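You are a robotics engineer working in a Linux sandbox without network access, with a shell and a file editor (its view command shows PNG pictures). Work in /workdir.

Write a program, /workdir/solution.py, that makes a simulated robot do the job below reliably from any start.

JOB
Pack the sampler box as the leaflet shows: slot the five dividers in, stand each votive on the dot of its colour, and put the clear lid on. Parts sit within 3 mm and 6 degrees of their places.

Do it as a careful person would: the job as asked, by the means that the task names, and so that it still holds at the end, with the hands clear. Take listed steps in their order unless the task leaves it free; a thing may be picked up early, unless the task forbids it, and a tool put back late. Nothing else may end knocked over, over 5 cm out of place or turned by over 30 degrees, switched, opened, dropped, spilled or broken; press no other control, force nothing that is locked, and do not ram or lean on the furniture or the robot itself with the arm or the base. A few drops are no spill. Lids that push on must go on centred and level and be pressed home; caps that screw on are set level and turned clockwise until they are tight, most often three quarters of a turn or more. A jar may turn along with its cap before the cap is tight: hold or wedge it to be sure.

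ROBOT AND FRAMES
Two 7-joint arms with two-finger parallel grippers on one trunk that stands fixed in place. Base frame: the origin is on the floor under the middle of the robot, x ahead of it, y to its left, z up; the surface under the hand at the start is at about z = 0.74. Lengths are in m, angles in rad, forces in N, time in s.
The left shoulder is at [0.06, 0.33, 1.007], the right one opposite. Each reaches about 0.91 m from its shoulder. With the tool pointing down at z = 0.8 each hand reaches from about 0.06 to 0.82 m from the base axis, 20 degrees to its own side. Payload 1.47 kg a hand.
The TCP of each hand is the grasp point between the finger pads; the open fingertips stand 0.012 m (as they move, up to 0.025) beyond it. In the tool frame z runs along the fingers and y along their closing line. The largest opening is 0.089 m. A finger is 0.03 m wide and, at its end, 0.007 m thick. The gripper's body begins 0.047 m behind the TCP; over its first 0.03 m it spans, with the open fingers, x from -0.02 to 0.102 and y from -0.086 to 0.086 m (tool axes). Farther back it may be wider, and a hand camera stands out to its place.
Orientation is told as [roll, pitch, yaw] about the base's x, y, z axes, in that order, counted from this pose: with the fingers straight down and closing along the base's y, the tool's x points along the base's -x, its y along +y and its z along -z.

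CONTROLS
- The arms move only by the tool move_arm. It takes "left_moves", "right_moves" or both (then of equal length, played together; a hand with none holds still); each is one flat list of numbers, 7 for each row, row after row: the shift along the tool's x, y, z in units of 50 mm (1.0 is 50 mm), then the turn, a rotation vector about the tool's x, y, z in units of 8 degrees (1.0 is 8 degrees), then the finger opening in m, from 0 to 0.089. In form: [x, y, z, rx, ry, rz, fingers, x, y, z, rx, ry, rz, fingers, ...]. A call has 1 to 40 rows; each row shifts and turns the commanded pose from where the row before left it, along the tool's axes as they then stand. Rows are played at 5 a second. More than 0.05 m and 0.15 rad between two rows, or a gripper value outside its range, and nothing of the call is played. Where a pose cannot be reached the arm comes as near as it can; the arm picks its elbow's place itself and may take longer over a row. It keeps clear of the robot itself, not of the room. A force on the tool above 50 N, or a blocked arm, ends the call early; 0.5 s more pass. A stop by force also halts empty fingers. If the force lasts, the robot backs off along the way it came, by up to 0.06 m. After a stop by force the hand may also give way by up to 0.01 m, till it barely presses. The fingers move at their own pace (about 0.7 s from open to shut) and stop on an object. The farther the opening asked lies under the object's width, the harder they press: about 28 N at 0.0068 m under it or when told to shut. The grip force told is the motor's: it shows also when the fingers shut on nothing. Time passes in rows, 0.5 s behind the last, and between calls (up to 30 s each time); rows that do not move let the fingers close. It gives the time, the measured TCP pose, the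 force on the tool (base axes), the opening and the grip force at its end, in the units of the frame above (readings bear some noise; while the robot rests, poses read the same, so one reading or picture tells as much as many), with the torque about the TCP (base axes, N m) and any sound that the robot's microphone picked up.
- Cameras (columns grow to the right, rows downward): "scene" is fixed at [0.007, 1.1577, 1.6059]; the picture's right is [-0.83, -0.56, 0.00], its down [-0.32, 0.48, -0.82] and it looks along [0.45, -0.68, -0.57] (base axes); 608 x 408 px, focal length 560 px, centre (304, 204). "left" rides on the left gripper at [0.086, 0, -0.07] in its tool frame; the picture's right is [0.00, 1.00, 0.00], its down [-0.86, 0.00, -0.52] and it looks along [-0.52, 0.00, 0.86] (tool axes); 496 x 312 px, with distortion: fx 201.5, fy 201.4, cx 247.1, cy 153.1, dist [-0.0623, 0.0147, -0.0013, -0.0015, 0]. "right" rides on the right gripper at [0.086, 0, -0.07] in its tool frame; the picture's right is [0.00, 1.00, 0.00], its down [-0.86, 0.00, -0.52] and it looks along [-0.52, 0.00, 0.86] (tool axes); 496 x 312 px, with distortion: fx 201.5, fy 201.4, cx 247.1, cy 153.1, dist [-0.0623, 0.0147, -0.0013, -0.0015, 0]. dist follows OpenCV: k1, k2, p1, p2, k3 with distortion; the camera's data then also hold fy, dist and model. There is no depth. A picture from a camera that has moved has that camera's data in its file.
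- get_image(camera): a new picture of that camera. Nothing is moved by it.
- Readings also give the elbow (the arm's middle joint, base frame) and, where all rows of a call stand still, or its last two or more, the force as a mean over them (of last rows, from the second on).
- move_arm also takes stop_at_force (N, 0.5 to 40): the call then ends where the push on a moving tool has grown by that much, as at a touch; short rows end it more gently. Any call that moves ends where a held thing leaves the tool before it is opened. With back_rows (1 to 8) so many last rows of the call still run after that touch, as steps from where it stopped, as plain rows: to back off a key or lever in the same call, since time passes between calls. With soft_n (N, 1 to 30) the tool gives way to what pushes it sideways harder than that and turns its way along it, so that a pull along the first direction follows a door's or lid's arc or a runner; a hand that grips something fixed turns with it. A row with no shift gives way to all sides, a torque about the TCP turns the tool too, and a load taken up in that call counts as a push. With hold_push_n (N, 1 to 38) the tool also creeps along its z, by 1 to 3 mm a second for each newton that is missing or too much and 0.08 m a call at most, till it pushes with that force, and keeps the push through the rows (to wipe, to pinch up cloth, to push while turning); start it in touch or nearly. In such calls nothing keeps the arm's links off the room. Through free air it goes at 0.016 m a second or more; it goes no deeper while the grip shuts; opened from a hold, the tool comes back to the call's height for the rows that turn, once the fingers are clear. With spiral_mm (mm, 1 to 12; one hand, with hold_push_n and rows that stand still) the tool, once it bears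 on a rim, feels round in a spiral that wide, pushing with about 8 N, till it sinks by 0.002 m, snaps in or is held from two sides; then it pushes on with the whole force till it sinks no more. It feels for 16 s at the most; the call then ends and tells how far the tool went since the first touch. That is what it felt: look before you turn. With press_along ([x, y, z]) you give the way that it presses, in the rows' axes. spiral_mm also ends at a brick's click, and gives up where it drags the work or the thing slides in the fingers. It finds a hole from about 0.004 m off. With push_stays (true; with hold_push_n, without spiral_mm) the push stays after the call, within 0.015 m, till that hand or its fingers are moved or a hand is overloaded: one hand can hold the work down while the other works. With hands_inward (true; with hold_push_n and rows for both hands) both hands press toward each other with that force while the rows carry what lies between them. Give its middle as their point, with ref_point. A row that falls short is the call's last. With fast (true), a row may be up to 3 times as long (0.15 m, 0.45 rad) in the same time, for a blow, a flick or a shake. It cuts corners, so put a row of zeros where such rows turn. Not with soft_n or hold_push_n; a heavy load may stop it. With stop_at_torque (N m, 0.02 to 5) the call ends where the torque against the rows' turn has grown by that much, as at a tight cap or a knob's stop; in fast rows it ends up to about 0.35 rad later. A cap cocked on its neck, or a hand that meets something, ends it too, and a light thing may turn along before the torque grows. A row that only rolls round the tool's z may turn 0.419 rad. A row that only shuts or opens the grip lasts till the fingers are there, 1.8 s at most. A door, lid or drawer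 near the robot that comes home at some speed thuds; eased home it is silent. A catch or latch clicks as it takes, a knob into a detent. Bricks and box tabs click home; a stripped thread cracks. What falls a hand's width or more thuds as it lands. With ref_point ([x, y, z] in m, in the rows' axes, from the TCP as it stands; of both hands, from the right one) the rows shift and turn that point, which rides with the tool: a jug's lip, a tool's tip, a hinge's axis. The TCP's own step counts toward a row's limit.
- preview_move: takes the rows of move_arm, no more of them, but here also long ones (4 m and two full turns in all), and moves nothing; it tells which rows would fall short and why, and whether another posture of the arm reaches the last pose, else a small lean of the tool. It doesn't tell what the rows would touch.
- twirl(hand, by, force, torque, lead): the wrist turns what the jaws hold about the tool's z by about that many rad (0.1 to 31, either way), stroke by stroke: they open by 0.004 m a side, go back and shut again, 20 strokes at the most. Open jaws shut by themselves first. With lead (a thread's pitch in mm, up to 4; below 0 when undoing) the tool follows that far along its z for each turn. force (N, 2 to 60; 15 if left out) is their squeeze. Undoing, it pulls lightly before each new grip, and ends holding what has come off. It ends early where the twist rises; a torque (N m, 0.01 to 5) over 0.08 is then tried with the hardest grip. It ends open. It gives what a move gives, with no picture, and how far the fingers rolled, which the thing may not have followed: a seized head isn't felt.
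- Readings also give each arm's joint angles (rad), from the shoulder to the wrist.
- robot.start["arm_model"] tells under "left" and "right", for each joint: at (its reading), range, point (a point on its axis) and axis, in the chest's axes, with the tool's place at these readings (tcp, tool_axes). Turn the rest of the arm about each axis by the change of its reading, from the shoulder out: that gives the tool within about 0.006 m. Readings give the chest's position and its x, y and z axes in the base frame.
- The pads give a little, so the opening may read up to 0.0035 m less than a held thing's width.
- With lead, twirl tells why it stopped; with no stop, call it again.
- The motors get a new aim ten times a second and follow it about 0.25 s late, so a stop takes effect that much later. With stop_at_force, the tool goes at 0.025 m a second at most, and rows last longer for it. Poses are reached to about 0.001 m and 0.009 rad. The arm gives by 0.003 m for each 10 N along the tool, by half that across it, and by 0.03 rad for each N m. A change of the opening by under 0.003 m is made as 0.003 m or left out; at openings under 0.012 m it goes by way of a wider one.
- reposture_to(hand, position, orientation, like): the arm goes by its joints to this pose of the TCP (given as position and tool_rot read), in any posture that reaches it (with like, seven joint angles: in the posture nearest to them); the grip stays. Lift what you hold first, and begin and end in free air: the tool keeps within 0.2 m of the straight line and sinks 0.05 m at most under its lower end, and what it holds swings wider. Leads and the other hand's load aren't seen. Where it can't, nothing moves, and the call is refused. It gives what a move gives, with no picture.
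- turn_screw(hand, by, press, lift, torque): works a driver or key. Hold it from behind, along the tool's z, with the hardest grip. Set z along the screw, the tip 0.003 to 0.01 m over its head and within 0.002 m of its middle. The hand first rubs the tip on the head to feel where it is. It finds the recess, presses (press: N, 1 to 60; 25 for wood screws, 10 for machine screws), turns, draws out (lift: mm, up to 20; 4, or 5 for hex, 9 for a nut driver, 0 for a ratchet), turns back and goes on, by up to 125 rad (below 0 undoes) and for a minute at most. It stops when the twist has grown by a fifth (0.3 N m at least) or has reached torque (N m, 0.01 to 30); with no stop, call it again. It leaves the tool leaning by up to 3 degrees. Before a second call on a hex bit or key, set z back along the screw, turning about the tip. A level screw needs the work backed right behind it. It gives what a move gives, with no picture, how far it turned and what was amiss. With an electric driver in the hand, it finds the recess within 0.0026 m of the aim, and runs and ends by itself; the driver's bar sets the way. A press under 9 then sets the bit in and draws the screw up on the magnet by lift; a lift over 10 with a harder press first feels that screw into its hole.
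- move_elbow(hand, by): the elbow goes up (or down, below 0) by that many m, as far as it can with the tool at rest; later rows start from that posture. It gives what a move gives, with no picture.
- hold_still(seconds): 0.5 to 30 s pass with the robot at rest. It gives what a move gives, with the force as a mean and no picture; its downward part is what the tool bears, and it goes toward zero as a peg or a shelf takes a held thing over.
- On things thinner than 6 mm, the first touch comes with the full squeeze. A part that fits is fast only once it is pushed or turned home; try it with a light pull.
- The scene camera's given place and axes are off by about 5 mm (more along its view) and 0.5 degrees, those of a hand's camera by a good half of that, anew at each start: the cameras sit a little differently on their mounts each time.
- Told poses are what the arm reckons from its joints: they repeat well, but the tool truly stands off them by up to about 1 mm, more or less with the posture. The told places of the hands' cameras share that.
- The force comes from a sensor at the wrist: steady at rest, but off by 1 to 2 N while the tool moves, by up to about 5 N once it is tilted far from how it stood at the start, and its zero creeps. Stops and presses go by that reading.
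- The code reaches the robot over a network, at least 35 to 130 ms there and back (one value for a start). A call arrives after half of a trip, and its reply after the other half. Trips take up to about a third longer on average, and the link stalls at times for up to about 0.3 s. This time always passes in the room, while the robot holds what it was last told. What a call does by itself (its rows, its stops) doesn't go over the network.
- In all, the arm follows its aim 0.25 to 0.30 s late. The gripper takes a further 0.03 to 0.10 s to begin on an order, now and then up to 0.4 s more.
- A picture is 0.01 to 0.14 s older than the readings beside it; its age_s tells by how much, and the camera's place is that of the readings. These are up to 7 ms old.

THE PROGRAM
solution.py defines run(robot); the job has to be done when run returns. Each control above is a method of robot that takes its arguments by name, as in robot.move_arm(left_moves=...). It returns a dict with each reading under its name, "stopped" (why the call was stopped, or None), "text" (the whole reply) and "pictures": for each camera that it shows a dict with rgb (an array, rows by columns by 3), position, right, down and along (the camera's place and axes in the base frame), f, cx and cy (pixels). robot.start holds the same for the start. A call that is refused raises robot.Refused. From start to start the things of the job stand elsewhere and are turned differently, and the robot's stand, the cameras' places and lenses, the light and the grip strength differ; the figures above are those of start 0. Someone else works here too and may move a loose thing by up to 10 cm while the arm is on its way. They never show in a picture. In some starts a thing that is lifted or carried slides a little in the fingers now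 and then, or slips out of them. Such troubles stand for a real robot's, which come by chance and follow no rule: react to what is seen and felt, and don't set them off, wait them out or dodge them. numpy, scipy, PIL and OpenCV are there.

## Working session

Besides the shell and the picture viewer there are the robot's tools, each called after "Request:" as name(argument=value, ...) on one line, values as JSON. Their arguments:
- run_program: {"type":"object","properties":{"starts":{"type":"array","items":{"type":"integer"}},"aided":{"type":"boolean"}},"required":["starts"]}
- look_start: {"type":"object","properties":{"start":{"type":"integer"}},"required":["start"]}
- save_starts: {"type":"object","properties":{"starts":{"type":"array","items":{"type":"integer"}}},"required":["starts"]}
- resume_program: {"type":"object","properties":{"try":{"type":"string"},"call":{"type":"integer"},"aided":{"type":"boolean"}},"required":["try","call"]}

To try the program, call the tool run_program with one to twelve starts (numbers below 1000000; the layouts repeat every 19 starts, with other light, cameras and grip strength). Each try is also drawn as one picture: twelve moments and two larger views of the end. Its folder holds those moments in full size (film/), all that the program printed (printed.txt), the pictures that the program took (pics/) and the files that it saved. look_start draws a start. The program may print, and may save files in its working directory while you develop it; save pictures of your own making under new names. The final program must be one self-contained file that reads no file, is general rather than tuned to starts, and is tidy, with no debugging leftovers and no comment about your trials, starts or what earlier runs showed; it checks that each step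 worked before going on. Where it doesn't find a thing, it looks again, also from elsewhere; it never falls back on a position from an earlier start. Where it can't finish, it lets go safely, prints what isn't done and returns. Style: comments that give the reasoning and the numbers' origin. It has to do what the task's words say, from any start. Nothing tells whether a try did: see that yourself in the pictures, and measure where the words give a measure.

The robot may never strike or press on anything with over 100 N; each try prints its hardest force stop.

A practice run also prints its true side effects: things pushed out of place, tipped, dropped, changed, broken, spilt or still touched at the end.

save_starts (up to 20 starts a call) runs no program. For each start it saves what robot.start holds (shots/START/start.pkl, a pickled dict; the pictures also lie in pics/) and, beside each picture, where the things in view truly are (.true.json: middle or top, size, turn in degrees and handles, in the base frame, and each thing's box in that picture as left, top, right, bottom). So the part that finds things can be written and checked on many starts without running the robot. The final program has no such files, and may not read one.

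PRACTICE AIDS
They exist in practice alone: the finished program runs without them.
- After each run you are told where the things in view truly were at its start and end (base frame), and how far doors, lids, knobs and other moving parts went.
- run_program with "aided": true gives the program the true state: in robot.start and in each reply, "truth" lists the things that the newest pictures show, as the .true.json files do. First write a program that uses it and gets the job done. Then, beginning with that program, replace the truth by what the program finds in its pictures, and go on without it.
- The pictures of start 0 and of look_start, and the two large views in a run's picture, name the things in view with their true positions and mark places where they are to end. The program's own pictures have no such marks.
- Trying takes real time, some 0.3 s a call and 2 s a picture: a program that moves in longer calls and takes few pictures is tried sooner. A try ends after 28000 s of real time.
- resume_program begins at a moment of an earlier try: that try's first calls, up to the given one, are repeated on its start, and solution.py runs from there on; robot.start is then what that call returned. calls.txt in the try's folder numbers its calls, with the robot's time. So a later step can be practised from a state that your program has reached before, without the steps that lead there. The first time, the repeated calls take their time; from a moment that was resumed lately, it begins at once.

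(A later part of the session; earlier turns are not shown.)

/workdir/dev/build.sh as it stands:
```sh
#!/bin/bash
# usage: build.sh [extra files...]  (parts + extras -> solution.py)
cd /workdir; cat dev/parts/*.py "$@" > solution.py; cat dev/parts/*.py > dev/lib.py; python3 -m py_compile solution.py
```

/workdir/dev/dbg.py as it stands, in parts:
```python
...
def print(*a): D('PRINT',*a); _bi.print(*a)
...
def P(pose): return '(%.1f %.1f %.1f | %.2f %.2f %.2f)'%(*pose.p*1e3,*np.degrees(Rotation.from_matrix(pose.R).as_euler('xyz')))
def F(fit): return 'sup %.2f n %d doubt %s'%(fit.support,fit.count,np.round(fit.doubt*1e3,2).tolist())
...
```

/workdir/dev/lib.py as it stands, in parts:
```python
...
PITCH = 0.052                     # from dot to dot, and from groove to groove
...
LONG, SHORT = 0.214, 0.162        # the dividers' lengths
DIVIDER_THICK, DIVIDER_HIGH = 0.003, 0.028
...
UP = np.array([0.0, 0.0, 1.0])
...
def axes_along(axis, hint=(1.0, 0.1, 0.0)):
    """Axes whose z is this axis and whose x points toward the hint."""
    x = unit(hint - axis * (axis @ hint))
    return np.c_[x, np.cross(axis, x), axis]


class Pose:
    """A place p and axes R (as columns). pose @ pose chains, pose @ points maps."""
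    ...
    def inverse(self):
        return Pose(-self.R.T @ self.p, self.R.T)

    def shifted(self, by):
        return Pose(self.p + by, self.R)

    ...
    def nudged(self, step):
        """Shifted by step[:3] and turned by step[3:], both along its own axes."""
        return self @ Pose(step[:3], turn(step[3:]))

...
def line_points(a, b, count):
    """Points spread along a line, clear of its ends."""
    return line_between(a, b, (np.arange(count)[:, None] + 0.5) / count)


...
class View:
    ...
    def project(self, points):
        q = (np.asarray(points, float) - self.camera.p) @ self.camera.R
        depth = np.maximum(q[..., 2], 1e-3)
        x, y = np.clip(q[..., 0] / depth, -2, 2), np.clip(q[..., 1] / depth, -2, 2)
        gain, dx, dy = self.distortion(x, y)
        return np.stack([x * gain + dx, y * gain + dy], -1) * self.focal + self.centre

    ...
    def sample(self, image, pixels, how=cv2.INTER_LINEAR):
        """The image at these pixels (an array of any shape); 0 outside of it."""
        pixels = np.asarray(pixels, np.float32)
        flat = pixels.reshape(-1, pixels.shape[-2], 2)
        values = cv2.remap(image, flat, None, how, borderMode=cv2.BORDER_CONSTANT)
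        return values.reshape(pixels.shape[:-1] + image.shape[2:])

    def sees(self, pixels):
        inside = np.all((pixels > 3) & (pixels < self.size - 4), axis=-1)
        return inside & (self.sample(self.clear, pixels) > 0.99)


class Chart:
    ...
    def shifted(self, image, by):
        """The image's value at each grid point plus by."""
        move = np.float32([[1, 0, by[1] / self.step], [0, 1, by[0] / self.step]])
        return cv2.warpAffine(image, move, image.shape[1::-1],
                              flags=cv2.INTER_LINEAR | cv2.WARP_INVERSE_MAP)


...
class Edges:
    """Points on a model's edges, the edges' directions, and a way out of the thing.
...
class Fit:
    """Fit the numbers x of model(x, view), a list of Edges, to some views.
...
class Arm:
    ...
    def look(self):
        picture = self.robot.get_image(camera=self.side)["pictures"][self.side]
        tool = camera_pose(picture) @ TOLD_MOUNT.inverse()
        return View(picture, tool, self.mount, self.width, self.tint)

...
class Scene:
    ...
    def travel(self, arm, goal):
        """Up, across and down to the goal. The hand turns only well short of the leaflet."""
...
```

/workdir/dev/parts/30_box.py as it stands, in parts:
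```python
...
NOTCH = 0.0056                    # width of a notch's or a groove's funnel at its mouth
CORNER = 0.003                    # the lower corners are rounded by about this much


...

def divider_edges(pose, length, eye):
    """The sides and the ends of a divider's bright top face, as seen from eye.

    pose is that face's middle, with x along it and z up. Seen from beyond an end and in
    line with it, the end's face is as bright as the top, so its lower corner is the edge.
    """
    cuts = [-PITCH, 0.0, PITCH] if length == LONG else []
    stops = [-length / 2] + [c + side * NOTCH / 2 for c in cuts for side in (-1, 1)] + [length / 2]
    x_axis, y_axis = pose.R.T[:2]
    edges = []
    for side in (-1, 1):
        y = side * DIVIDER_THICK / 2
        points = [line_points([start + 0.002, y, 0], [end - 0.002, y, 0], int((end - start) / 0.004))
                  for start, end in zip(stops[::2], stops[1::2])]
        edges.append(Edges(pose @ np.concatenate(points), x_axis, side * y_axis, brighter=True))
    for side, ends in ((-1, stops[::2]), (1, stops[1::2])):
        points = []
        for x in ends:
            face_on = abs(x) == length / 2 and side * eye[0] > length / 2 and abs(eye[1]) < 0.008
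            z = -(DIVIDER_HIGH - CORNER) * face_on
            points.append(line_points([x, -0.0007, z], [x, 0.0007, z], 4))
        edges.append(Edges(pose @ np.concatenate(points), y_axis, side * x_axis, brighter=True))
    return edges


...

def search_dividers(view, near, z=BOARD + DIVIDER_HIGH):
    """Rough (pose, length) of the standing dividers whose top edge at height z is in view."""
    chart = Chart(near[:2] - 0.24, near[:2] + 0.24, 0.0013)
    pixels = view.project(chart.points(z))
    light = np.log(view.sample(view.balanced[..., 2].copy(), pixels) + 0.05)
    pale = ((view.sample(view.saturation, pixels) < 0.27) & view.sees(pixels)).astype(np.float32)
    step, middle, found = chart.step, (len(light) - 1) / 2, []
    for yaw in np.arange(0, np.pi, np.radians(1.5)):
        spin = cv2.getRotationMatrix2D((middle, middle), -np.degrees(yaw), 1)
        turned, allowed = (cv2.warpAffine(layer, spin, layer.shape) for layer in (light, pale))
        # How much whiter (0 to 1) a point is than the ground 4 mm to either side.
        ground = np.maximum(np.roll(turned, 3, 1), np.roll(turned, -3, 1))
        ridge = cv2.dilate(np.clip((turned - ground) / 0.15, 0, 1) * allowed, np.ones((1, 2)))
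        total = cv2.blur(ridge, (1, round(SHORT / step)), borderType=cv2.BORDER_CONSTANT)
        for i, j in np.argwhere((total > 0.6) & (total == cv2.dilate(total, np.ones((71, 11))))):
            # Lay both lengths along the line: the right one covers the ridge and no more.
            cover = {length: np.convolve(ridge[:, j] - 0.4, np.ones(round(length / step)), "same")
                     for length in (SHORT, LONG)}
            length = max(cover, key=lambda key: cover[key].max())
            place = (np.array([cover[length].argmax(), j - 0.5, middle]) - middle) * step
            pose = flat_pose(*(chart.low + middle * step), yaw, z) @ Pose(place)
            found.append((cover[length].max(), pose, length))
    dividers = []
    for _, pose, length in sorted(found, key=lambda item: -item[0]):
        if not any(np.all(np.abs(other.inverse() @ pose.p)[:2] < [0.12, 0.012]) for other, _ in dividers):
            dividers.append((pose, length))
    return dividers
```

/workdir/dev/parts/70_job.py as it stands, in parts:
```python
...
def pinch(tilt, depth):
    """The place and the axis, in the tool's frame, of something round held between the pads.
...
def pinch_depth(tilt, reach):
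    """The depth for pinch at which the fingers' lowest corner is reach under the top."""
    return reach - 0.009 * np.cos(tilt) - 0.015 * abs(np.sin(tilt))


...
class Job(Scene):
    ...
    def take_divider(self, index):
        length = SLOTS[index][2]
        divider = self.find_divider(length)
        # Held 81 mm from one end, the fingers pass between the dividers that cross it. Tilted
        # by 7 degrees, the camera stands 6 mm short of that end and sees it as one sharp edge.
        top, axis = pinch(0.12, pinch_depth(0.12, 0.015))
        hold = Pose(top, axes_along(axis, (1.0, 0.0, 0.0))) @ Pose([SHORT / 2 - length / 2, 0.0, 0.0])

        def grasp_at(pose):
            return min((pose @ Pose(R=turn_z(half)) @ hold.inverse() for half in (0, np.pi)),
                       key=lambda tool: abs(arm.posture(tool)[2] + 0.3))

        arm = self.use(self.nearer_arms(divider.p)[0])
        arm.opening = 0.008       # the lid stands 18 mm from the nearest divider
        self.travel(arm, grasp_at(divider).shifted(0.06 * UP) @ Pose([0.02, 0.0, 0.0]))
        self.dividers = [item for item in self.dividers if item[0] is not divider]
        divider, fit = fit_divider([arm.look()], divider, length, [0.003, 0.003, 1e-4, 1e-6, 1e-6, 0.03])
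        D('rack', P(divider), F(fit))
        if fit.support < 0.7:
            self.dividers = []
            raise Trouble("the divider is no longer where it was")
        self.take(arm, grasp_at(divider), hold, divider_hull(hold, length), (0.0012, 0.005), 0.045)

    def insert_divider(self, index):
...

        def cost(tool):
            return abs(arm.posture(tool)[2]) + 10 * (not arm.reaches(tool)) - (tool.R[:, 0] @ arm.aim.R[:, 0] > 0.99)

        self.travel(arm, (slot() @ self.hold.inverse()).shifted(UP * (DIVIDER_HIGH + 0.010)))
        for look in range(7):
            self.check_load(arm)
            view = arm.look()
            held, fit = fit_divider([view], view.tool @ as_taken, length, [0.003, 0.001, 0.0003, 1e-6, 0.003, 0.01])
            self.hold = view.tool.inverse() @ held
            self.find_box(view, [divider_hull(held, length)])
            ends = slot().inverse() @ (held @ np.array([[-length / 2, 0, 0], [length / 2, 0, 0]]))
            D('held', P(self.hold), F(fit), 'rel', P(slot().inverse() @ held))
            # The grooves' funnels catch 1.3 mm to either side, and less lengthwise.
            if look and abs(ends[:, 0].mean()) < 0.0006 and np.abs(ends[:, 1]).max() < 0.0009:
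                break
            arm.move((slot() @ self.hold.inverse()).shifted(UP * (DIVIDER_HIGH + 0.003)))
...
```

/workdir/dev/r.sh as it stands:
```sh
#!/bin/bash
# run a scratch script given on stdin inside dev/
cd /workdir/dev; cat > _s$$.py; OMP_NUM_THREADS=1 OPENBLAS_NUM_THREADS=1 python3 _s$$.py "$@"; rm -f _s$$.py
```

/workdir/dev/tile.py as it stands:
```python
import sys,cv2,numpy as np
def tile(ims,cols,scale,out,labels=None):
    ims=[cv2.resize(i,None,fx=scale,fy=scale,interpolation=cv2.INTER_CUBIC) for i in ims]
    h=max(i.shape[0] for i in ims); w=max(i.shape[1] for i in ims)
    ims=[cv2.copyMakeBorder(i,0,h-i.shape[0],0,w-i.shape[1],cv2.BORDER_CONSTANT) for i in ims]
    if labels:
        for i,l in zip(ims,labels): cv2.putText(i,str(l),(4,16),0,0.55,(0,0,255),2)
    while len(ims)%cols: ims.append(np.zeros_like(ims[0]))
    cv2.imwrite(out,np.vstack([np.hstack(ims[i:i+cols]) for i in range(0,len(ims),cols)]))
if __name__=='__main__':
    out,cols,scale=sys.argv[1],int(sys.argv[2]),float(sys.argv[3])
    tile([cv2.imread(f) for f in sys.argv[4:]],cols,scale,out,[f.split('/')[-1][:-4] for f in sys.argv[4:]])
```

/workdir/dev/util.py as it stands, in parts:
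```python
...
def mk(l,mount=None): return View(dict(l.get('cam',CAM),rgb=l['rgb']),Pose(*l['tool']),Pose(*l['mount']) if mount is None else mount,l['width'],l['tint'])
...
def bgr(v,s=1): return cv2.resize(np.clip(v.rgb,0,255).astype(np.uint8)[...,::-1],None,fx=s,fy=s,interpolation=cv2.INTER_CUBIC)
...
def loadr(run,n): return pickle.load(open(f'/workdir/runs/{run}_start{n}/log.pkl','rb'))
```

Request:
run_program(starts=[3,8,0], aided=true)

```text
start 3: the program ran to its end; ended at 237 s after 138 calls; force stops 0; side effects: divider short1 is still touched; picture: runs/014_start3/film.png
truly, at the start (base frame, m): sampler box middle [0.525, -0.091, 0.757], turned -88.0 degrees; long divider middle [0.619, -0.373, 0.762], turned -90.0 degrees; long divider middle [0.588, -0.373, 0.762], turned -90.0 degrees; short divider middle [0.557, -0.373, 0.762], turned -90.0 degrees; short divider middle [0.526, -0.373, 0.762], turned -90.0 degrees; short divider middle [0.495, -0.373, 0.762], turned -90.0 degrees; votive middle [0.577, 0.22, 0.773], turned -90.0 degrees; votive middle [0.648, 0.066, 0.773], turned -55.0 degrees; votive middle [0.51, 0.153, 0.773], turned -90.0 degrees; votive middle [0.644, 0.22, 0.773], turned -90.0 degrees; votive middle [0.711, 0.086, 0.773], turned -90.0 degrees; votive middle [0.577, 0.153, 0.773], turned -90.0 degrees; votive middle [0.585, 0.333, 0.765], turned 142.0 degrees; votive middle [0.51, 0.086, 0.773], turned -90.0 degrees; votive middle [0.644, 0.153, 0.773], turned -90.0 degrees; votive middle [0.51, 0.22, 0.773], turned -90.0 degrees
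truly, at the end (base frame, m): sampler box middle [0.527, -0.091, 0.757], turned -88.0 degrees; long divider middle [0.501, -0.091, 0.761], turned -88.0 degrees; long divider middle [0.553, -0.089, 0.761], turned -88.0 degrees; short divider middle [0.557, -0.373, 0.762], turned -90.0 degrees; short divider middle [0.301, -0.359, 0.994], turned 39.0 degrees; short divider middle [0.495, -0.373, 0.762], turned -90.0 degrees; votive middle [0.577, 0.22, 0.773], turned -90.0 degrees; votive middle [0.648, 0.066, 0.773], turned -55.0 degrees; votive middle [0.51, 0.153, 0.773], turned -90.0 degrees; votive middle [0.644, 0.22, 0.773], turned -90.0 degrees; votive middle [0.711, 0.086, 0.773], turned -90.0 degrees; votive middle [0.577, 0.153, 0.773], turned -90.0 degrees; votive middle [0.585, 0.333, 0.765], turned 142.0 degrees; votive middle [0.51, 0.086, 0.773], turned -90.0 degrees; votive middle [0.644, 0.153, 0.773], turned -90.0 degrees; votive middle [0.51, 0.22, 0.773], turned -90.0 degrees
slot_divider[2]: the right arm: stopped in row 7 (right hand): the held thing left the tool; the commanded pose is now the measured one
slot_divider[2]: the divider did not go home
slot_divider[2]: the divider did not go home
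slot_divider[2]: the divider did not go home
slot_divider[2]: the divider did not go home
slot_divider[2]: the divider did not go home
not finished: too many tries

start 8: the program ran to its end; ended at 282 s after 155 calls; force stops 0; side effects: divider short1 is still touched; picture: runs/014_start8/film.png
truly, at the start (base frame, m): sampler box middle [0.555, -0.045, 0.757], turned -79.0 degrees; long divider middle [0.619, -0.323, 0.762], turned -90.0 degrees; long divider middle [0.588, -0.323, 0.762], turned -90.0 degrees; short divider middle [0.557, -0.323, 0.762], turned -90.0 degrees; short divider middle [0.526, -0.323, 0.762], turned -90.0 degrees; short divider middle [0.495, -0.323, 0.762], turned -90.0 degrees; votive middle [0.576, 0.27, 0.773], turned -90.0 degrees; votive middle [0.646, 0.126, 0.773], turned 96.0 degrees; votive middle [0.509, 0.203, 0.773], turned -90.0 degrees; votive middle [0.643, 0.27, 0.773], turned -90.0 degrees; votive middle [0.71, 0.136, 0.773], turned -90.0 degrees; votive middle [0.576, 0.203, 0.773], turned -90.0 degrees; votive middle [0.74, 0.296, 0.773], turned -81.0 degrees; votive middle [0.509, 0.136, 0.773], turned -90.0 degrees; votive middle [0.643, 0.203, 0.773], turned -90.0 degrees; votive middle [0.509, 0.27, 0.773], turned -90.0 degrees
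truly, at the end (base frame, m): sampler box middle [0.555, -0.045, 0.757], turned -79.0 degrees; long divider middle [0.53, -0.05, 0.761], turned 101.0 degrees; long divider middle [0.581, -0.04, 0.761], turned 101.0 degrees; short divider middle [0.557, -0.323, 0.762], turned -90.0 degrees; short divider middle [0.301, -0.359, 0.992], turned 39.0 degrees; short divider middle [0.565, -0.096, 0.761], turned 11.0 degrees; votive middle [0.576, 0.27, 0.773], turned -90.0 degrees; votive middle [0.646, 0.126, 0.773], turned 96.0 degrees; votive middle [0.509, 0.203, 0.773], turned -90.0 degrees; votive middle [0.643, 0.27, 0.773], turned -90.0 degrees; votive middle [0.71, 0.136, 0.773], turned -90.0 degrees; votive middle [0.576, 0.203, 0.773], turned -90.0 degrees; votive middle [0.74, 0.296, 0.773], turned -81.0 degrees; votive middle [0.509, 0.136, 0.773], turned -90.0 degrees; votive middle [0.643, 0.203, 0.773], turned -90.0 degrees; votive middle [0.509, 0.27, 0.773], turned -90.0 degrees
slot_divider[3]: the divider did not go home
slot_divider[3]: the divider did not go home
slot_divider[3]: the divider did not go home
slot_divider[3]: the divider did not go home
slot_divider[3]: the divider did not go home
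slot_divider[3]: the divider did not go home
not finished: too many tries

start 0: the program ran to its end; ended at 217 s after 116 calls; force stops 0; side effects: divider short2 is still touched; picture: runs/014_start0/film.png
truly, at the start (base frame, m): sampler box middle [0.575, 0.094, 0.757], turned -83.0 degrees; long divider middle [0.619, -0.173, 0.762], turned -90.0 degrees; long divider middle [0.588, -0.173, 0.762], turned -90.0 degrees; short divider middle [0.557, -0.173, 0.762], turned -90.0 degrees; short divider middle [0.526, -0.173, 0.762], turned -90.0 degrees; short divider middle [0.495, -0.173, 0.762], turned -90.0 degrees; votive middle [0.577, 0.42, 0.773], turned -90.0 degrees; votive middle [0.644, 0.286, 0.773], turned -90.0 degrees; votive middle [0.51, 0.353, 0.773], turned -90.0 degrees; votive middle [0.644, 0.42, 0.773], turned -90.0 degrees; votive middle [0.742, 0.265, 0.773], turned -10.0 degrees; votive middle [0.577, 0.353, 0.773], turned -90.0 degrees; votive middle [0.806, 0.451, 0.765], turned 96.0 degrees; votive middle [0.51, 0.286, 0.773], turned -90.0 degrees; votive middle [0.644, 0.353, 0.773], turned -90.0 degrees; votive middle [0.51, 0.42, 0.773], turned -90.0 degrees
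truly, at the end (base frame, m): sampler box middle [0.575, 0.095, 0.757], turned -84.0 degrees; long divider middle [0.601, 0.098, 0.761], turned 96.0 degrees; short divider middle [0.526, -0.173, 0.762], turned -90.0 degrees; short divider middle [0.301, -0.359, 0.994], turned -141.0 degrees; votive middle [0.577, 0.42, 0.773], turned -90.0 degrees; votive middle [0.644, 0.286, 0.773], turned -90.0 degrees; votive middle [0.51, 0.353, 0.773], turned -90.0 degrees; votive middle [0.644, 0.42, 0.773], turned -90.0 degrees; votive middle [0.742, 0.265, 0.773], turned -10.0 degrees; votive middle [0.577, 0.353, 0.773], turned -90.0 degrees; votive middle [0.806, 0.451, 0.765], turned 96.0 degrees; votive middle [0.51, 0.286, 0.773], turned -90.0 degrees; votive middle [0.644, 0.353, 0.773], turned -90.0 degrees; votive middle [0.51, 0.42, 0.773], turned -90.0 degrees; votive middle [0.554, 0.565, 0.765], turned -128.0 degrees; votive middle [0.722, 0.387, 0.773], turned 18.0 degrees
slot_divider[2]: the divider did not go home
slot_divider[2]: the divider did not go home
slot_divider[2]: the divider did not go home
slot_divider[2]: the divider did not go home
slot_divider[2]: the divider did not go home
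slot_divider[2]: the divider did not go home
not finished: too many tries
```

```bash
cd /workdir/runs; for n in 3 8 0; do echo == $n; grep -v '  mv\|\[pic\|^votive\|^divider\|^box' 014_start$n/dbg.txt | sed 's/doubt \[[^]]*\]//' | cut -c1-200 | head -42; done
```

```text
== 3
mount left [-2.5  0.8  0.6  1.2  2.6 -2.4] (523.3 -90.4 0.0 | 0.00 0.00 92.23) sup 0.94 n 1529 
mount right [ 1.9 -0.5  1.5 -3.7  0.5 -4.4] (525.5 -91.0 0.0 | 0.00 0.00 92.10) sup 1.00 n 1611 
rack (588.3 -372.3 776.1 | -0.00 -0.00 90.00) sup 1.00 n 88 
held (-25.0 -0.3 8.7 | 179.98 -7.01 0.14) sup 1.00 n 34  rel (0.2 1.0 37.1 | 0.11 0.13 -0.38)
held (-25.0 -0.3 8.7 | 179.99 -6.99 0.12) sup 1.00 n 34  rel (-0.9 0.8 31.0 | 0.16 0.14 0.19)
held (-25.0 -0.1 8.7 | 180.00 -7.00 0.02) sup 1.00 n 34  rel (-0.8 0.7 31.0 | 0.15 0.15 0.27)
held (-25.0 -0.2 8.7 | 179.99 -7.00 0.11) sup 1.00 n 34  rel (-0.8 -0.3 30.9 | 0.15 0.13 0.16)
held (-25.0 -0.3 8.7 | 179.98 -7.01 0.15) sup 1.00 n 34  rel (-0.8 -0.2 30.7 | 0.15 0.14 0.12)
held (-25.0 -0.3 8.7 | 179.98 -6.99 0.14) sup 1.00 n 34  rel (-0.8 -0.2 30.8 | 0.16 0.12 0.13)
held (-25.0 -0.3 8.7 | 179.99 -7.00 0.12) sup 1.00 n 34  rel (-0.8 -0.2 30.8 | 0.16 0.13 0.15)
inserted (-0.1 0.7 1.8 | 0.23 0.18 -0.14) [0.1, -0.4, 1.7] [0.16, 0.09, 0.04]
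seat (0.8 -0.5 0.2 | 0.00 0.19 0.06) sup 1.00 n 128 
rack (619.4 -372.4 776.0 | -0.00 -0.00 90.01) sup 0.97 n 124 
held (-24.4 -0.3 8.1 | 179.98 -6.86 0.17) sup 1.00 n 34  rel (0.8 0.5 36.5 | -0.15 -0.10 -0.18)
held (-24.4 -0.3 8.1 | 179.98 -6.86 0.18) sup 1.00 n 34  rel (-0.5 0.8 31.0 | 0.13 -0.07 0.09)
held (-24.4 -0.4 8.1 | 179.98 -6.86 0.19) sup 1.00 n 34  rel (-0.3 0.7 30.9 | 0.12 -0.07 0.08)
inserted (-0.0 0.0 0.0 | 0.11 -0.13 0.05) [0.2, 0.4, 0.6] [-0.05, 0.01, 0.0]
seat (0.8 0.0 0.1 | 0.00 0.18 0.16) sup 0.99 n 127 
rack (495.3 -372.8 776.0 | 0.00 0.00 90.07) sup 0.95 n 84 
PRINT slot_divider[2]: the right arm: stopped in row 7 (right hand): the held thing left the tool; the commanded pose is now the measured one
rack (526.1 -370.7 776.0 | 0.00 0.00 90.02) sup 0.95 n 84 
held (0.3 -0.2 10.9 | 179.96 -6.86 0.30) sup 0.88 n 28  rel (-0.6 0.5 37.4 | 0.01 -0.14 -0.28)
held (0.3 -0.2 10.9 | 179.96 -6.86 0.30) sup 0.88 n 28  rel (-0.7 0.5 30.6 | 0.03 -0.14 0.17)
held (0.3 -0.2 10.9 | 179.97 -6.86 0.28) sup 0.88 n 28  rel (-0.6 0.5 30.7 | 0.03 -0.16 0.21)
inserted (0.1 0.3 25.3 | -0.05 -0.41 0.19) [0.3, 0.3, -0.1] [-0.04, 0.05, 0.0]
PRINT slot_divider[2]: the divider did not go home
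held (0.3 -0.3 10.8 | 179.98 -6.84 0.20) sup 0.88 n 28  rel (-0.4 0.3 37.6 | -0.06 0.00 0.26)
held (0.3 -0.2 10.8 | 179.98 -6.84 0.17) sup 0.88 n 28  rel (-0.2 0.6 30.3 | -0.05 -0.02 0.33)
held (0.3 -0.2 10.8 | 179.98 -6.84 0.18) sup 0.88 n 28  rel (-0.0 0.5 30.9 | -0.05 0.01 -0.23)
inserted (0.7 0.4 22.3 | -0.11 -0.27 -0.37) [0.2, 0.0, 0.2] [-0.04, 0.04, 0.0]
PRINT slot_divider[2]: the divider did not go home
held (0.3 -0.3 10.7 | 179.99 -6.81 0.11) sup 0.88 n 28  rel (-0.8 0.1 38.3 | 0.44 0.27 0.34)
held (0.3 -0.3 10.7 | 179.99 -6.81 0.12) sup 0.88 n 28  rel (-0.1 0.5 30.4 | 0.43 0.26 0.35)
held (0.3 -0.3 10.7 | 179.99 -6.81 0.12) sup 0.88 n 28  rel (0.1 0.5 30.6 | -0.06 0.19 -0.19)
inserted (0.2 0.4 21.3 | -0.11 -0.41 -0.42) [0.0, 0.2, 0.3] [-0.03, 0.01, -0.01]
PRINT slot_divider[2]: the divider did not go home
held (0.3 -0.3 10.6 | 179.99 -6.78 0.07) sup 0.88 n 28  rel (-0.0 0.2 38.2 | 0.37 -0.08 0.22)
held (0.3 -0.3 10.6 | 179.99 -6.78 0.08) sup 0.88 n 28  rel (-0.0 0.1 30.6 | 0.34 -0.07 0.21)
inserted (0.2 0.6 18.7 | 0.28 -0.21 0.06) [0.1, 0.0, 0.2] [0.01, 0.02, -0.01]
PRINT slot_divider[2]: the divider did not go home
held (1.4 -0.2 10.6 | -180.00 -6.76 -0.02) sup 0.94 n 30  rel (0.4 0.1 38.2 | -0.21 0.11 0.17)
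held (1.3 -0.2 10.6 | 179.99 -6.76 0.09) sup 0.94 n 30  rel (-0.5 0.2 31.0 | -0.18 0.11 0.08)
== 8
mount left [-3.2  2.5 -1.8  4.4  4.6 -0.6] (554.3 -44.4 0.0 | 0.00 0.00 100.68) sup 0.97 n 1564 
mount right [-0.2 -3.5  0.3  0.1  4.2 -3.7] (554.3 -44.5 0.0 | 0.00 0.00 100.65) sup 0.99 n 1597 
rack (588.2 -322.0 776.0 | 0.00 -0.00 90.10) sup 1.00 n 128 
held (-25.2 0.2 8.2 | -180.00 -6.95 -0.02) sup 1.00 n 34  rel (0.5 0.5 36.9 | 0.11 -0.02 -0.06)
held (-25.3 0.1 8.3 | 180.00 -6.97 0.00) sup 1.00 n 34  rel (-0.4 -0.2 30.6 | 0.13 0.00 -0.06)
inserted (-0.9 -0.4 0.2 | -0.06 0.10 0.05) [0.0, 0.3, 3.1] [-0.07, 0.05, 0.05]
seat (-0.5 -0.5 0.2 | 0.00 0.24 0.13) sup 0.97 n 124 
rack (619.2 -321.7 776.0 | 0.00 0.00 90.05) sup 0.97 n 124 
held (-24.8 0.1 7.5 | 180.00 -6.87 0.03) sup 1.00 n 34  rel (0.4 -0.1 37.2 | -0.11 0.11 0.08)
held (-24.8 0.1 7.6 | 180.00 -6.90 0.02) sup 1.00 n 34  rel (0.2 0.1 31.0 | -0.10 0.17 0.06)
inserted (0.7 0.1 -0.3 | -0.23 -0.21 0.05) [-0.6, -0.9, 3.5] [0.16, 0.13, 0.0]
seat (0.9 -0.4 0.4 | 0.00 0.33 0.08) sup 0.98 n 125 
rack (495.1 -322.1 776.0 | 0.00 0.00 90.05) sup 0.92 n 81 
held (0.9 0.1 11.1 | 180.00 -6.86 0.01) sup 1.00 n 32  rel (0.4 -0.9 37.9 | -0.10 -0.11 -0.26)
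held (0.9 0.2 11.1 | -180.00 -6.86 -0.04) sup 1.00 n 32  rel (0.1 -0.0 31.0 | -0.07 -0.13 -0.26)
inserted (0.7 -0.0 -0.0 | -0.00 -0.13 -0.13) [0.9, -0.3, 3.2] [0.01, 0.19, 0.04]
seat (-0.2 0.0 -0.1 | -0.00 0.55 -0.03) sup 1.00 n 88 
rack (526.4 -319.6 776.0 | 0.00 0.00 90.03) sup 0.95 n 84 
held (0.7 0.1 11.0 | 180.00 -6.89 0.00) sup 0.91 n 29  rel (1.0 0.3 38.0 | 0.13 -0.01 -0.25)
held (0.1 0.1 10.9 | 180.00 -6.89 0.04) sup 0.91 n 29  rel (-0.9 0.0 31.8 | 0.11 -0.03 -0.29)
held (-0.7 0.1 10.8 | -180.00 -6.89 -0.01) sup 0.93 n 28  rel (0.1 0.5 31.8 | 0.14 -0.23 0.21)
inserted (-0.8 0.7 29.9 | -0.11 -0.39 0.16) [0.6, 0.2, 0.1] [-0.02, 0.09, 0.02]
PRINT slot_divider[3]: the divider did not go home
held (0.5 0.2 11.0 | -179.99 -6.88 -0.06) sup 0.91 n 29  rel (1.9 -0.2 37.6 | 0.16 0.26 0.17)
held (-1.1 0.2 10.8 | -179.99 -6.89 -0.10) sup 0.93 n 28  rel (-1.9 0.1 31.3 | -0.28 0.03 -0.26)
held (0.3 0.2 10.9 | -179.99 -6.89 -0.06) sup 0.91 n 29  rel (1.8 0.2 31.2 | -0.28 0.02 -0.31)
held (-1.5 0.2 10.7 | -180.00 -6.89 -0.03) sup 0.90 n 27  rel (-0.8 -0.2 31.4 | 0.19 0.23 0.19)
held (-0.6 0.2 10.8 | -179.99 -6.89 -0.05) sup 0.93 n 28  rel (1.0 0.2 31.2 | 0.19 0.22 0.19)
held (-0.2 0.2 10.9 | -179.99 -6.89 -0.10) sup 0.90 n 27  rel (0.0 0.3 31.3 | -0.28 0.02 -0.25)
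inserted (-0.4 0.1 28.3 | -0.28 -0.10 -0.17) [0.0, -0.1, 0.8] [0.01, -0.03, 0.01]
PRINT slot_divider[3]: the divider did not go home
held (0.1 0.1 10.9 | -180.00 -6.88 -0.02) sup 0.91 n 29  rel (0.7 0.3 37.7 | 0.37 -0.13 0.11)
held (-0.0 0.2 10.9 | -179.99 -6.88 -0.07) sup 1.00 n 30  rel (0.9 0.3 30.9 | 0.20 0.28 0.17)
held (-0.3 0.2 10.8 | -180.00 -6.88 -0.03) sup 0.90 n 27  rel (0.6 0.3 31.0 | 0.20 0.27 0.15)
inserted (-0.1 -0.1 27.8 | -0.11 -0.34 0.08) [0.5, 0.1, -0.1] [-0.01, 0.07, 0.01]
PRINT slot_divider[3]: the divider did not go home
held (-1.7 0.2 10.7 | -179.99 -6.87 -0.07) sup 0.90 n 27  rel (-1.5 0.2 38.3 | 0.23 0.24 -0.09)
held (-0.3 0.2 10.8 | -179.99 -6.88 -0.07) sup 0.87 n 26  rel (1.3 -0.2 31.1 | 0.21 0.25 -0.07)
held (0.0 0.2 10.9 | -179.99 -6.88 -0.07) sup 0.93 n 28  rel (0.2 0.3 31.3 | -0.24 0.04 -0.05)
inserted (0.5 0.4 27.6 | -0.00 -0.34 -0.04) [-0.2, 0.1, 1.7] [-0.05, -0.09, -0.01]
PRINT slot_divider[3]: the divider did not go home
held (0.0 0.2 10.8 | -179.99 -6.87 -0.09) sup 0.87 n 26  rel (0.4 0.1 37.2 | -0.20 0.11 -0.15)
== 0
mount left [-1.3 -0.3  2.4 -2.6  3.2 -1.2] (573.6 93.1 0.0 | 0.00 0.00 96.52) sup 0.96 n 1540 
mount right [ 1.3  0.1 -2.7 -2.9  0.7  6.6] (574.3 95.0 0.0 | 0.00 0.00 96.30) sup 0.98 n 1509 
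rack (588.3 -172.2 776.0 | -0.00 -0.00 89.80) sup 0.91 n 116 
held (-25.2 0.0 8.4 | 179.98 -6.98 0.19) sup 1.00 n 34  rel (0.3 -0.8 37.0 | 0.12 -0.02 -0.33)
held (-25.2 0.0 8.3 | 179.97 -6.97 0.21) sup 1.00 n 34  rel (-0.1 -0.0 31.6 | 0.11 -0.02 -0.39)
inserted (0.2 -0.3 -0.0 | 0.11 -0.02 -0.25) [-1.0, -1.4, 3.6] [0.04, 0.11, 0.03]
seat (0.8 -0.3 0.4 | -0.00 0.24 -0.04) sup 0.98 n 125 
rack (619.2 -172.0 776.0 | -0.00 0.00 89.74) sup 0.96 n 109 
held (-24.3 -0.0 8.2 | 179.97 -6.93 0.28) sup 0.97 n 33  rel (1.1 0.5 37.8 | -0.09 0.12 -0.57)
held (-24.3 -0.1 8.2 | 179.96 -6.94 0.32) sup 0.97 n 33  rel (-0.1 -0.0 31.1 | -0.08 0.15 -0.07)
inserted (-0.7 -0.2 0.3 | -0.11 -0.05 -0.04) [0.1, -0.3, 1.1] [0.13, 0.03, -0.01]
seat (-0.4 -0.4 0.2 | 0.00 -0.04 -0.03) sup 0.98 n 126 
rack (495.0 -175.0 776.0 | 0.00 0.00 89.69) sup 0.95 n 84 
held (0.6 0.1 10.5 | 179.97 -6.85 0.21) sup 0.94 n 30  rel (0.2 0.0 37.8 | 0.03 -0.17 -0.16)
held (0.6 0.1 10.5 | 179.97 -6.86 0.24) sup 0.97 n 31  rel (0.2 0.2 30.6 | 0.02 -0.16 -0.16)
inserted (0.3 0.2 25.6 | 0.29 -0.36 -0.12) [-0.3, -0.1, 0.1] [0.01, -0.05, 0.0]
PRINT slot_divider[2]: the divider did not go home
held (0.8 0.0 10.4 | 179.97 -6.83 0.26) sup 0.97 n 31  rel (-0.3 -0.0 37.6 | 0.05 0.06 -0.13)
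held (0.6 0.0 10.4 | 179.97 -6.83 0.25) sup 1.00 n 32  rel (-0.4 0.0 30.9 | 0.03 0.07 -0.16)
inserted (-0.1 0.3 23.7 | -0.17 -0.39 -0.01) [0.3, 0.0, -0.2] [0.0, 0.05, 0.0]
PRINT slot_divider[2]: the divider did not go home
held (0.3 0.0 10.3 | 179.97 -6.80 0.25) sup 1.00 n 32  rel (0.5 -0.2 38.2 | -0.06 0.31 0.01)
held (0.3 0.0 10.3 | 179.97 -6.80 0.27) sup 1.00 n 32  rel (-0.3 -0.2 31.2 | -0.06 0.28 -0.04)
inserted (-0.1 -0.3 23.8 | -0.00 0.21 0.04) [-0.3, -0.1, 0.5] [0.03, -0.04, 0.02]
PRINT slot_divider[2]: the divider did not go home
held (0.3 0.1 10.2 | 179.97 -6.77 0.29) sup 1.00 n 32  rel (0.0 1.0 37.8 | -0.30 -0.39 -0.01)
held (0.4 0.1 10.2 | 179.97 -6.77 0.25) sup 1.00 n 32  rel (0.4 0.6 31.2 | 0.09 0.03 -0.01)
inserted (0.7 0.1 21.8 | 0.11 -0.33 -0.04) [0.0, 0.4, 0.5] [-0.03, -0.11, 0.0]
PRINT slot_divider[2]: the divider did not go home
held (0.0 0.0 10.0 | 179.97 -6.74 0.28) sup 1.00 n 32  rel (-0.9 -0.3 38.2 | -0.21 0.07 -0.04)
held (0.2 0.0 10.1 | 179.97 -6.74 0.25) sup 0.94 n 30  rel (-0.1 0.2 31.1 | -0.22 0.05 0.00)
inserted (0.4 0.6 23.8 | 0.00 -0.36 -0.04) [-0.1, -0.3, 1.1] [0.01, -0.05, 0.01]
PRINT slot_divider[2]: the divider did not go home
held (-0.0 -0.0 9.9 | 179.96 -6.72 0.31) sup 0.93 n 28  rel (-0.6 0.0 37.6 | -0.17 0.14 -0.14)
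held (0.2 0.1 10.0 | 179.97 -6.71 0.25) sup 1.00 n 32  rel (-0.1 0.2 30.9 | -0.17 0.13 -0.08)
inserted (0.5 0.4 24.4 | 0.11 -0.10 -0.17) [-0.1, -0.4, 1.2] [-0.01, -0.08, -0.05]
PRINT slot_divider[2]: the divider did not go home
PRINT not finished: too many tries
cpu 11.395227469
```

```bash
cd /workdir/dev; ./r.sh <<'E'
from util import *
ims=[]
for n in (3,8,0):
    L=loadr('014',n)
    idx=[i for i,l in enumerate(L) if l['tag'].startswith('insert_divider')]
    rk=[i for i,l in enumerate(L) if l['tag'].startswith('take_divider')]
    print(n,idx[:20],rk)
    i0=rk[-1]
    for i in (i0,i0+1,i0+2):
        v=mk(L[i]); im=bgr(v)
        ims.append(cv2.resize(im[0:130,190:310],None,fx=3.5,fy=3.5,interpolation=cv2.INTER_CUBIC))
cv2.imwrite('/workdir/v/a.png',np.vstack([np.hstack(ims[i:i+3]) for i in (0,3,6)]))
E
```

```text
3 [17, 18, 19, 20, 21, 22, 23, 26, 27, 28, 32, 33, 34, 35, 36, 37, 38, 39, 40, 41] [16, 25, 30, 31]
8 [16, 17, 22, 23, 26, 27, 30, 31, 32, 33, 34, 35, 36, 37, 38, 39, 40, 41, 42, 43] [15, 21, 25, 29]
0 [16, 17, 20, 21, 24, 25, 26, 27, 28, 29, 30, 31, 32, 33, 34, 35] [15, 19, 23]
```

View /workdir/v/a.png

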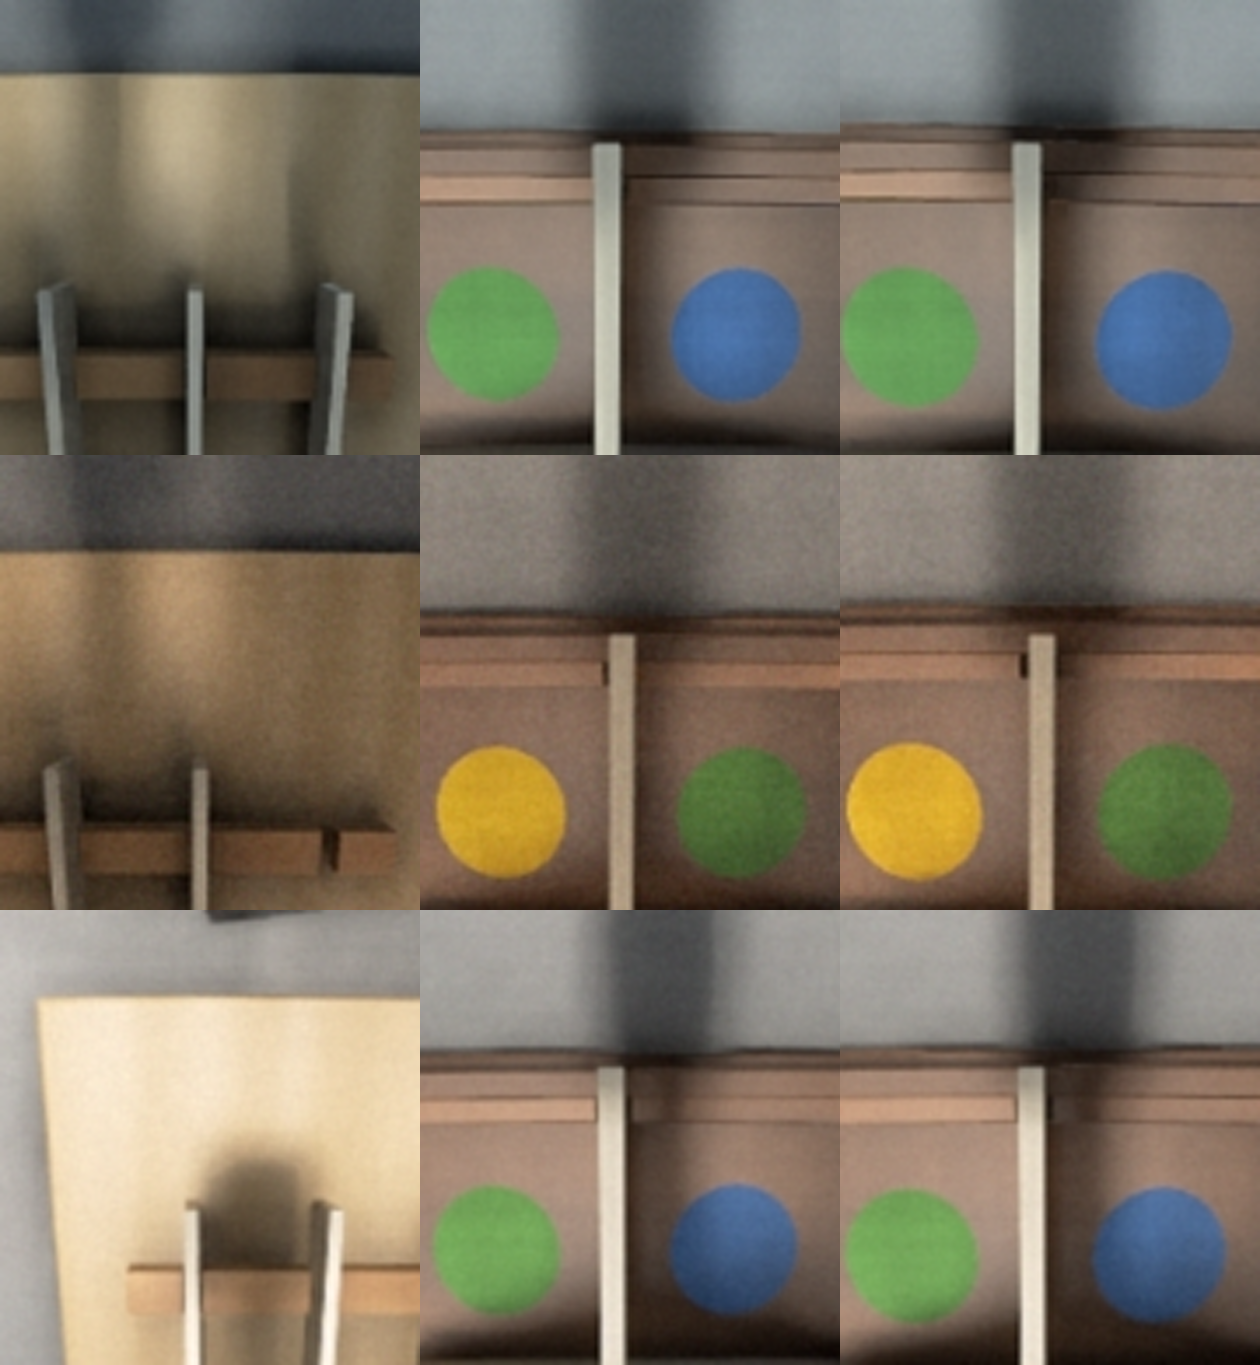

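```bash
cd /workdir/dev; cat > ed.py <<'E'
class Ed:
    def __init__(s,p): s.p='/workdir/dev/parts/'+p if '/' not in p else p; s.s=open(s.p).read()
    def rep(s,a,b,cnt=1):
        assert s.s.count(a)==cnt,(a,s.s.count(a)); s.s=s.s.replace(a,b); s.save(); return s
    def between(s,a,b,new):
        i=s.s.index(a); j=s.s.index(b,i) if b else len(s.s); s.s=s.s[:i]+new+s.s[j:]; s.save(); return s
    def save(s): open(s.p,'w').write(s.s)
E
./r.sh <<'E'
from ed import Ed
e=Ed('30_box.py')
e.rep('''CORNER = 0.003                    # the lower corners are rounded by about this much
''','')
e.between('def divider_edges','def search_dividers','''def divider_edges(pose, length):
    """The sides and the ends of a divider's bright top face; pose is that face's middle."""
    cuts = [-PITCH, 0.0, PITCH] if length == LONG else []
    stops = [-length / 2] + [c + side * NOTCH / 2 for c in cuts for side in (-1, 1)] + [length / 2]
    x_axis, y_axis = pose.R.T[:2]
    edges = []
    for side, ends in ((-1, stops[::2]), (1, stops[1::2])):
        y = side * DIVIDER_THICK / 2
        flank = [line_points([start + 0.002, y, 0], [end - 0.002, y, 0], int((end - start) / 0.004))
                 for start, end in zip(stops[::2], stops[1::2])]
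        across = [line_points([x, -0.0007, 0], [x, 0.0007, 0], 4) for x in ends]
        edges += [Edges(pose @ np.concatenate(flank), x_axis, side * y_axis, brighter=True),
                  Edges(pose @ np.concatenate(across), y_axis, side * x_axis, brighter=True)]
    return edges


def fit_divider(views, pose, length, spread):
    fit = Fit(views, lambda x, view: divider_edges(pose.nudged(x), length), np.zeros(6), spread, (4, 3, 2, 2))
    return pose.nudged(fit.x), fit


def measure_divider(view, pose, length, spread):
    """Fit a divider that lies in line with the camera, and may be 15 mm off lengthwise."""
    pose, _ = fit_divider([view], pose, length, spread)
    outward = pose.R[:, 0] * np.sign((pose.inverse() @ view.camera.p)[0])
    slides = np.arange(-0.015, 0.015, 0.0002)[:, None] * outward
    pixels = view.project(pose.p + outward * length / 2 + slides)
    drop = -ndimage.gaussian_filter1d(view.sample(view.rgb, pixels)[:, 2], 2, order=1)
    drop *= ndimage.minimum_filter1d(view.sees(pixels), 15)
    return fit_divider([view], pose.shifted(slides[drop.argmax()]), length, spread)


''')
e=Ed('70_job.py')
e.rep("self.travel(arm, grasp_at(divider).shifted(0.06 * UP) @ Pose([0.02, 0.0, 0.0]))","self.travel(arm, grasp_at(divider).shifted(0.05 * UP) @ Pose([-0.004, 0.0, 0.0]))")
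e.rep("fit_divider([arm.look()], divider, length,","measure_divider(arm.look(), divider, length,")
e.rep("fit_divider([view], view.tool @ as_taken, length,","measure_divider(view, view.tool @ as_taken, length,")
E
./build.sh dev/dbg.py; ./r.sh <<'E'
from util import *
top, axis = pinch(0.12, pinch_depth(0.12, 0.015))
for n in (3,8,0):
    L=loadr('014',n)
    rk=[i for i,l in enumerate(L) if l['tag'].startswith('take_divider')]
    hold = Pose(top, axes_along(axis, (1.0, 0.0, 0.0)))
    for i in range(rk[-1]+1,rk[-1]+6):
        v=mk(L[i]); p,f=measure_divider(v,v.tool@hold,SHORT,[0.003, 0.001, 0.0003, 1e-6, 0.003, 0.01])
        print(n,i,P(v.tool.inverse()@p),F(f)[:14])
E
```

```text
3 32 (2.9 -0.2 11.5 | 179.96 -6.84 0.29) sup 1.00 n 32 
3 33 (2.9 -0.2 11.5 | 179.96 -6.85 0.32) sup 1.00 n 32 
3 34 (2.9 -0.2 11.5 | 179.96 -6.84 0.33) sup 1.00 n 32 
3 35 (2.6 -0.2 11.4 | 179.98 -6.82 0.20) sup 1.00 n 32 
3 36 (2.6 -0.3 11.4 | 179.98 -6.82 0.20) sup 1.00 n 32 
8 30 (2.7 0.1 11.7 | 180.00 -6.90 0.01) sup 1.00 n 32 
8 31 (2.6 0.2 11.7 | -180.00 -6.90 -0.03) sup 1.00 n 32 
8 32 (2.7 0.1 11.7 | 179.99 -6.90 0.05) sup 1.00 n 32 
8 33 (2.5 0.2 11.6 | -179.99 -6.87 -0.05) sup 1.00 n 32 
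8 34 (2.5 0.2 11.5 | -179.99 -6.87 -0.12) sup 1.00 n 32 
0 24 (2.9 0.0 11.5 | 179.96 -6.83 0.31) sup 1.00 n 32 
0 25 (2.9 0.1 11.5 | 179.97 -6.83 0.29) sup 1.00 n 32 
0 26 (3.0 -0.1 11.5 | 179.96 -6.82 0.37) sup 1.00 n 32 
0 27 (2.9 -0.0 11.4 | 179.96 -6.82 0.33) sup 1.00 n 32 
0 28 (2.5 -0.1 11.4 | 179.95 -6.82 0.40) sup 1.00 n 32 
```

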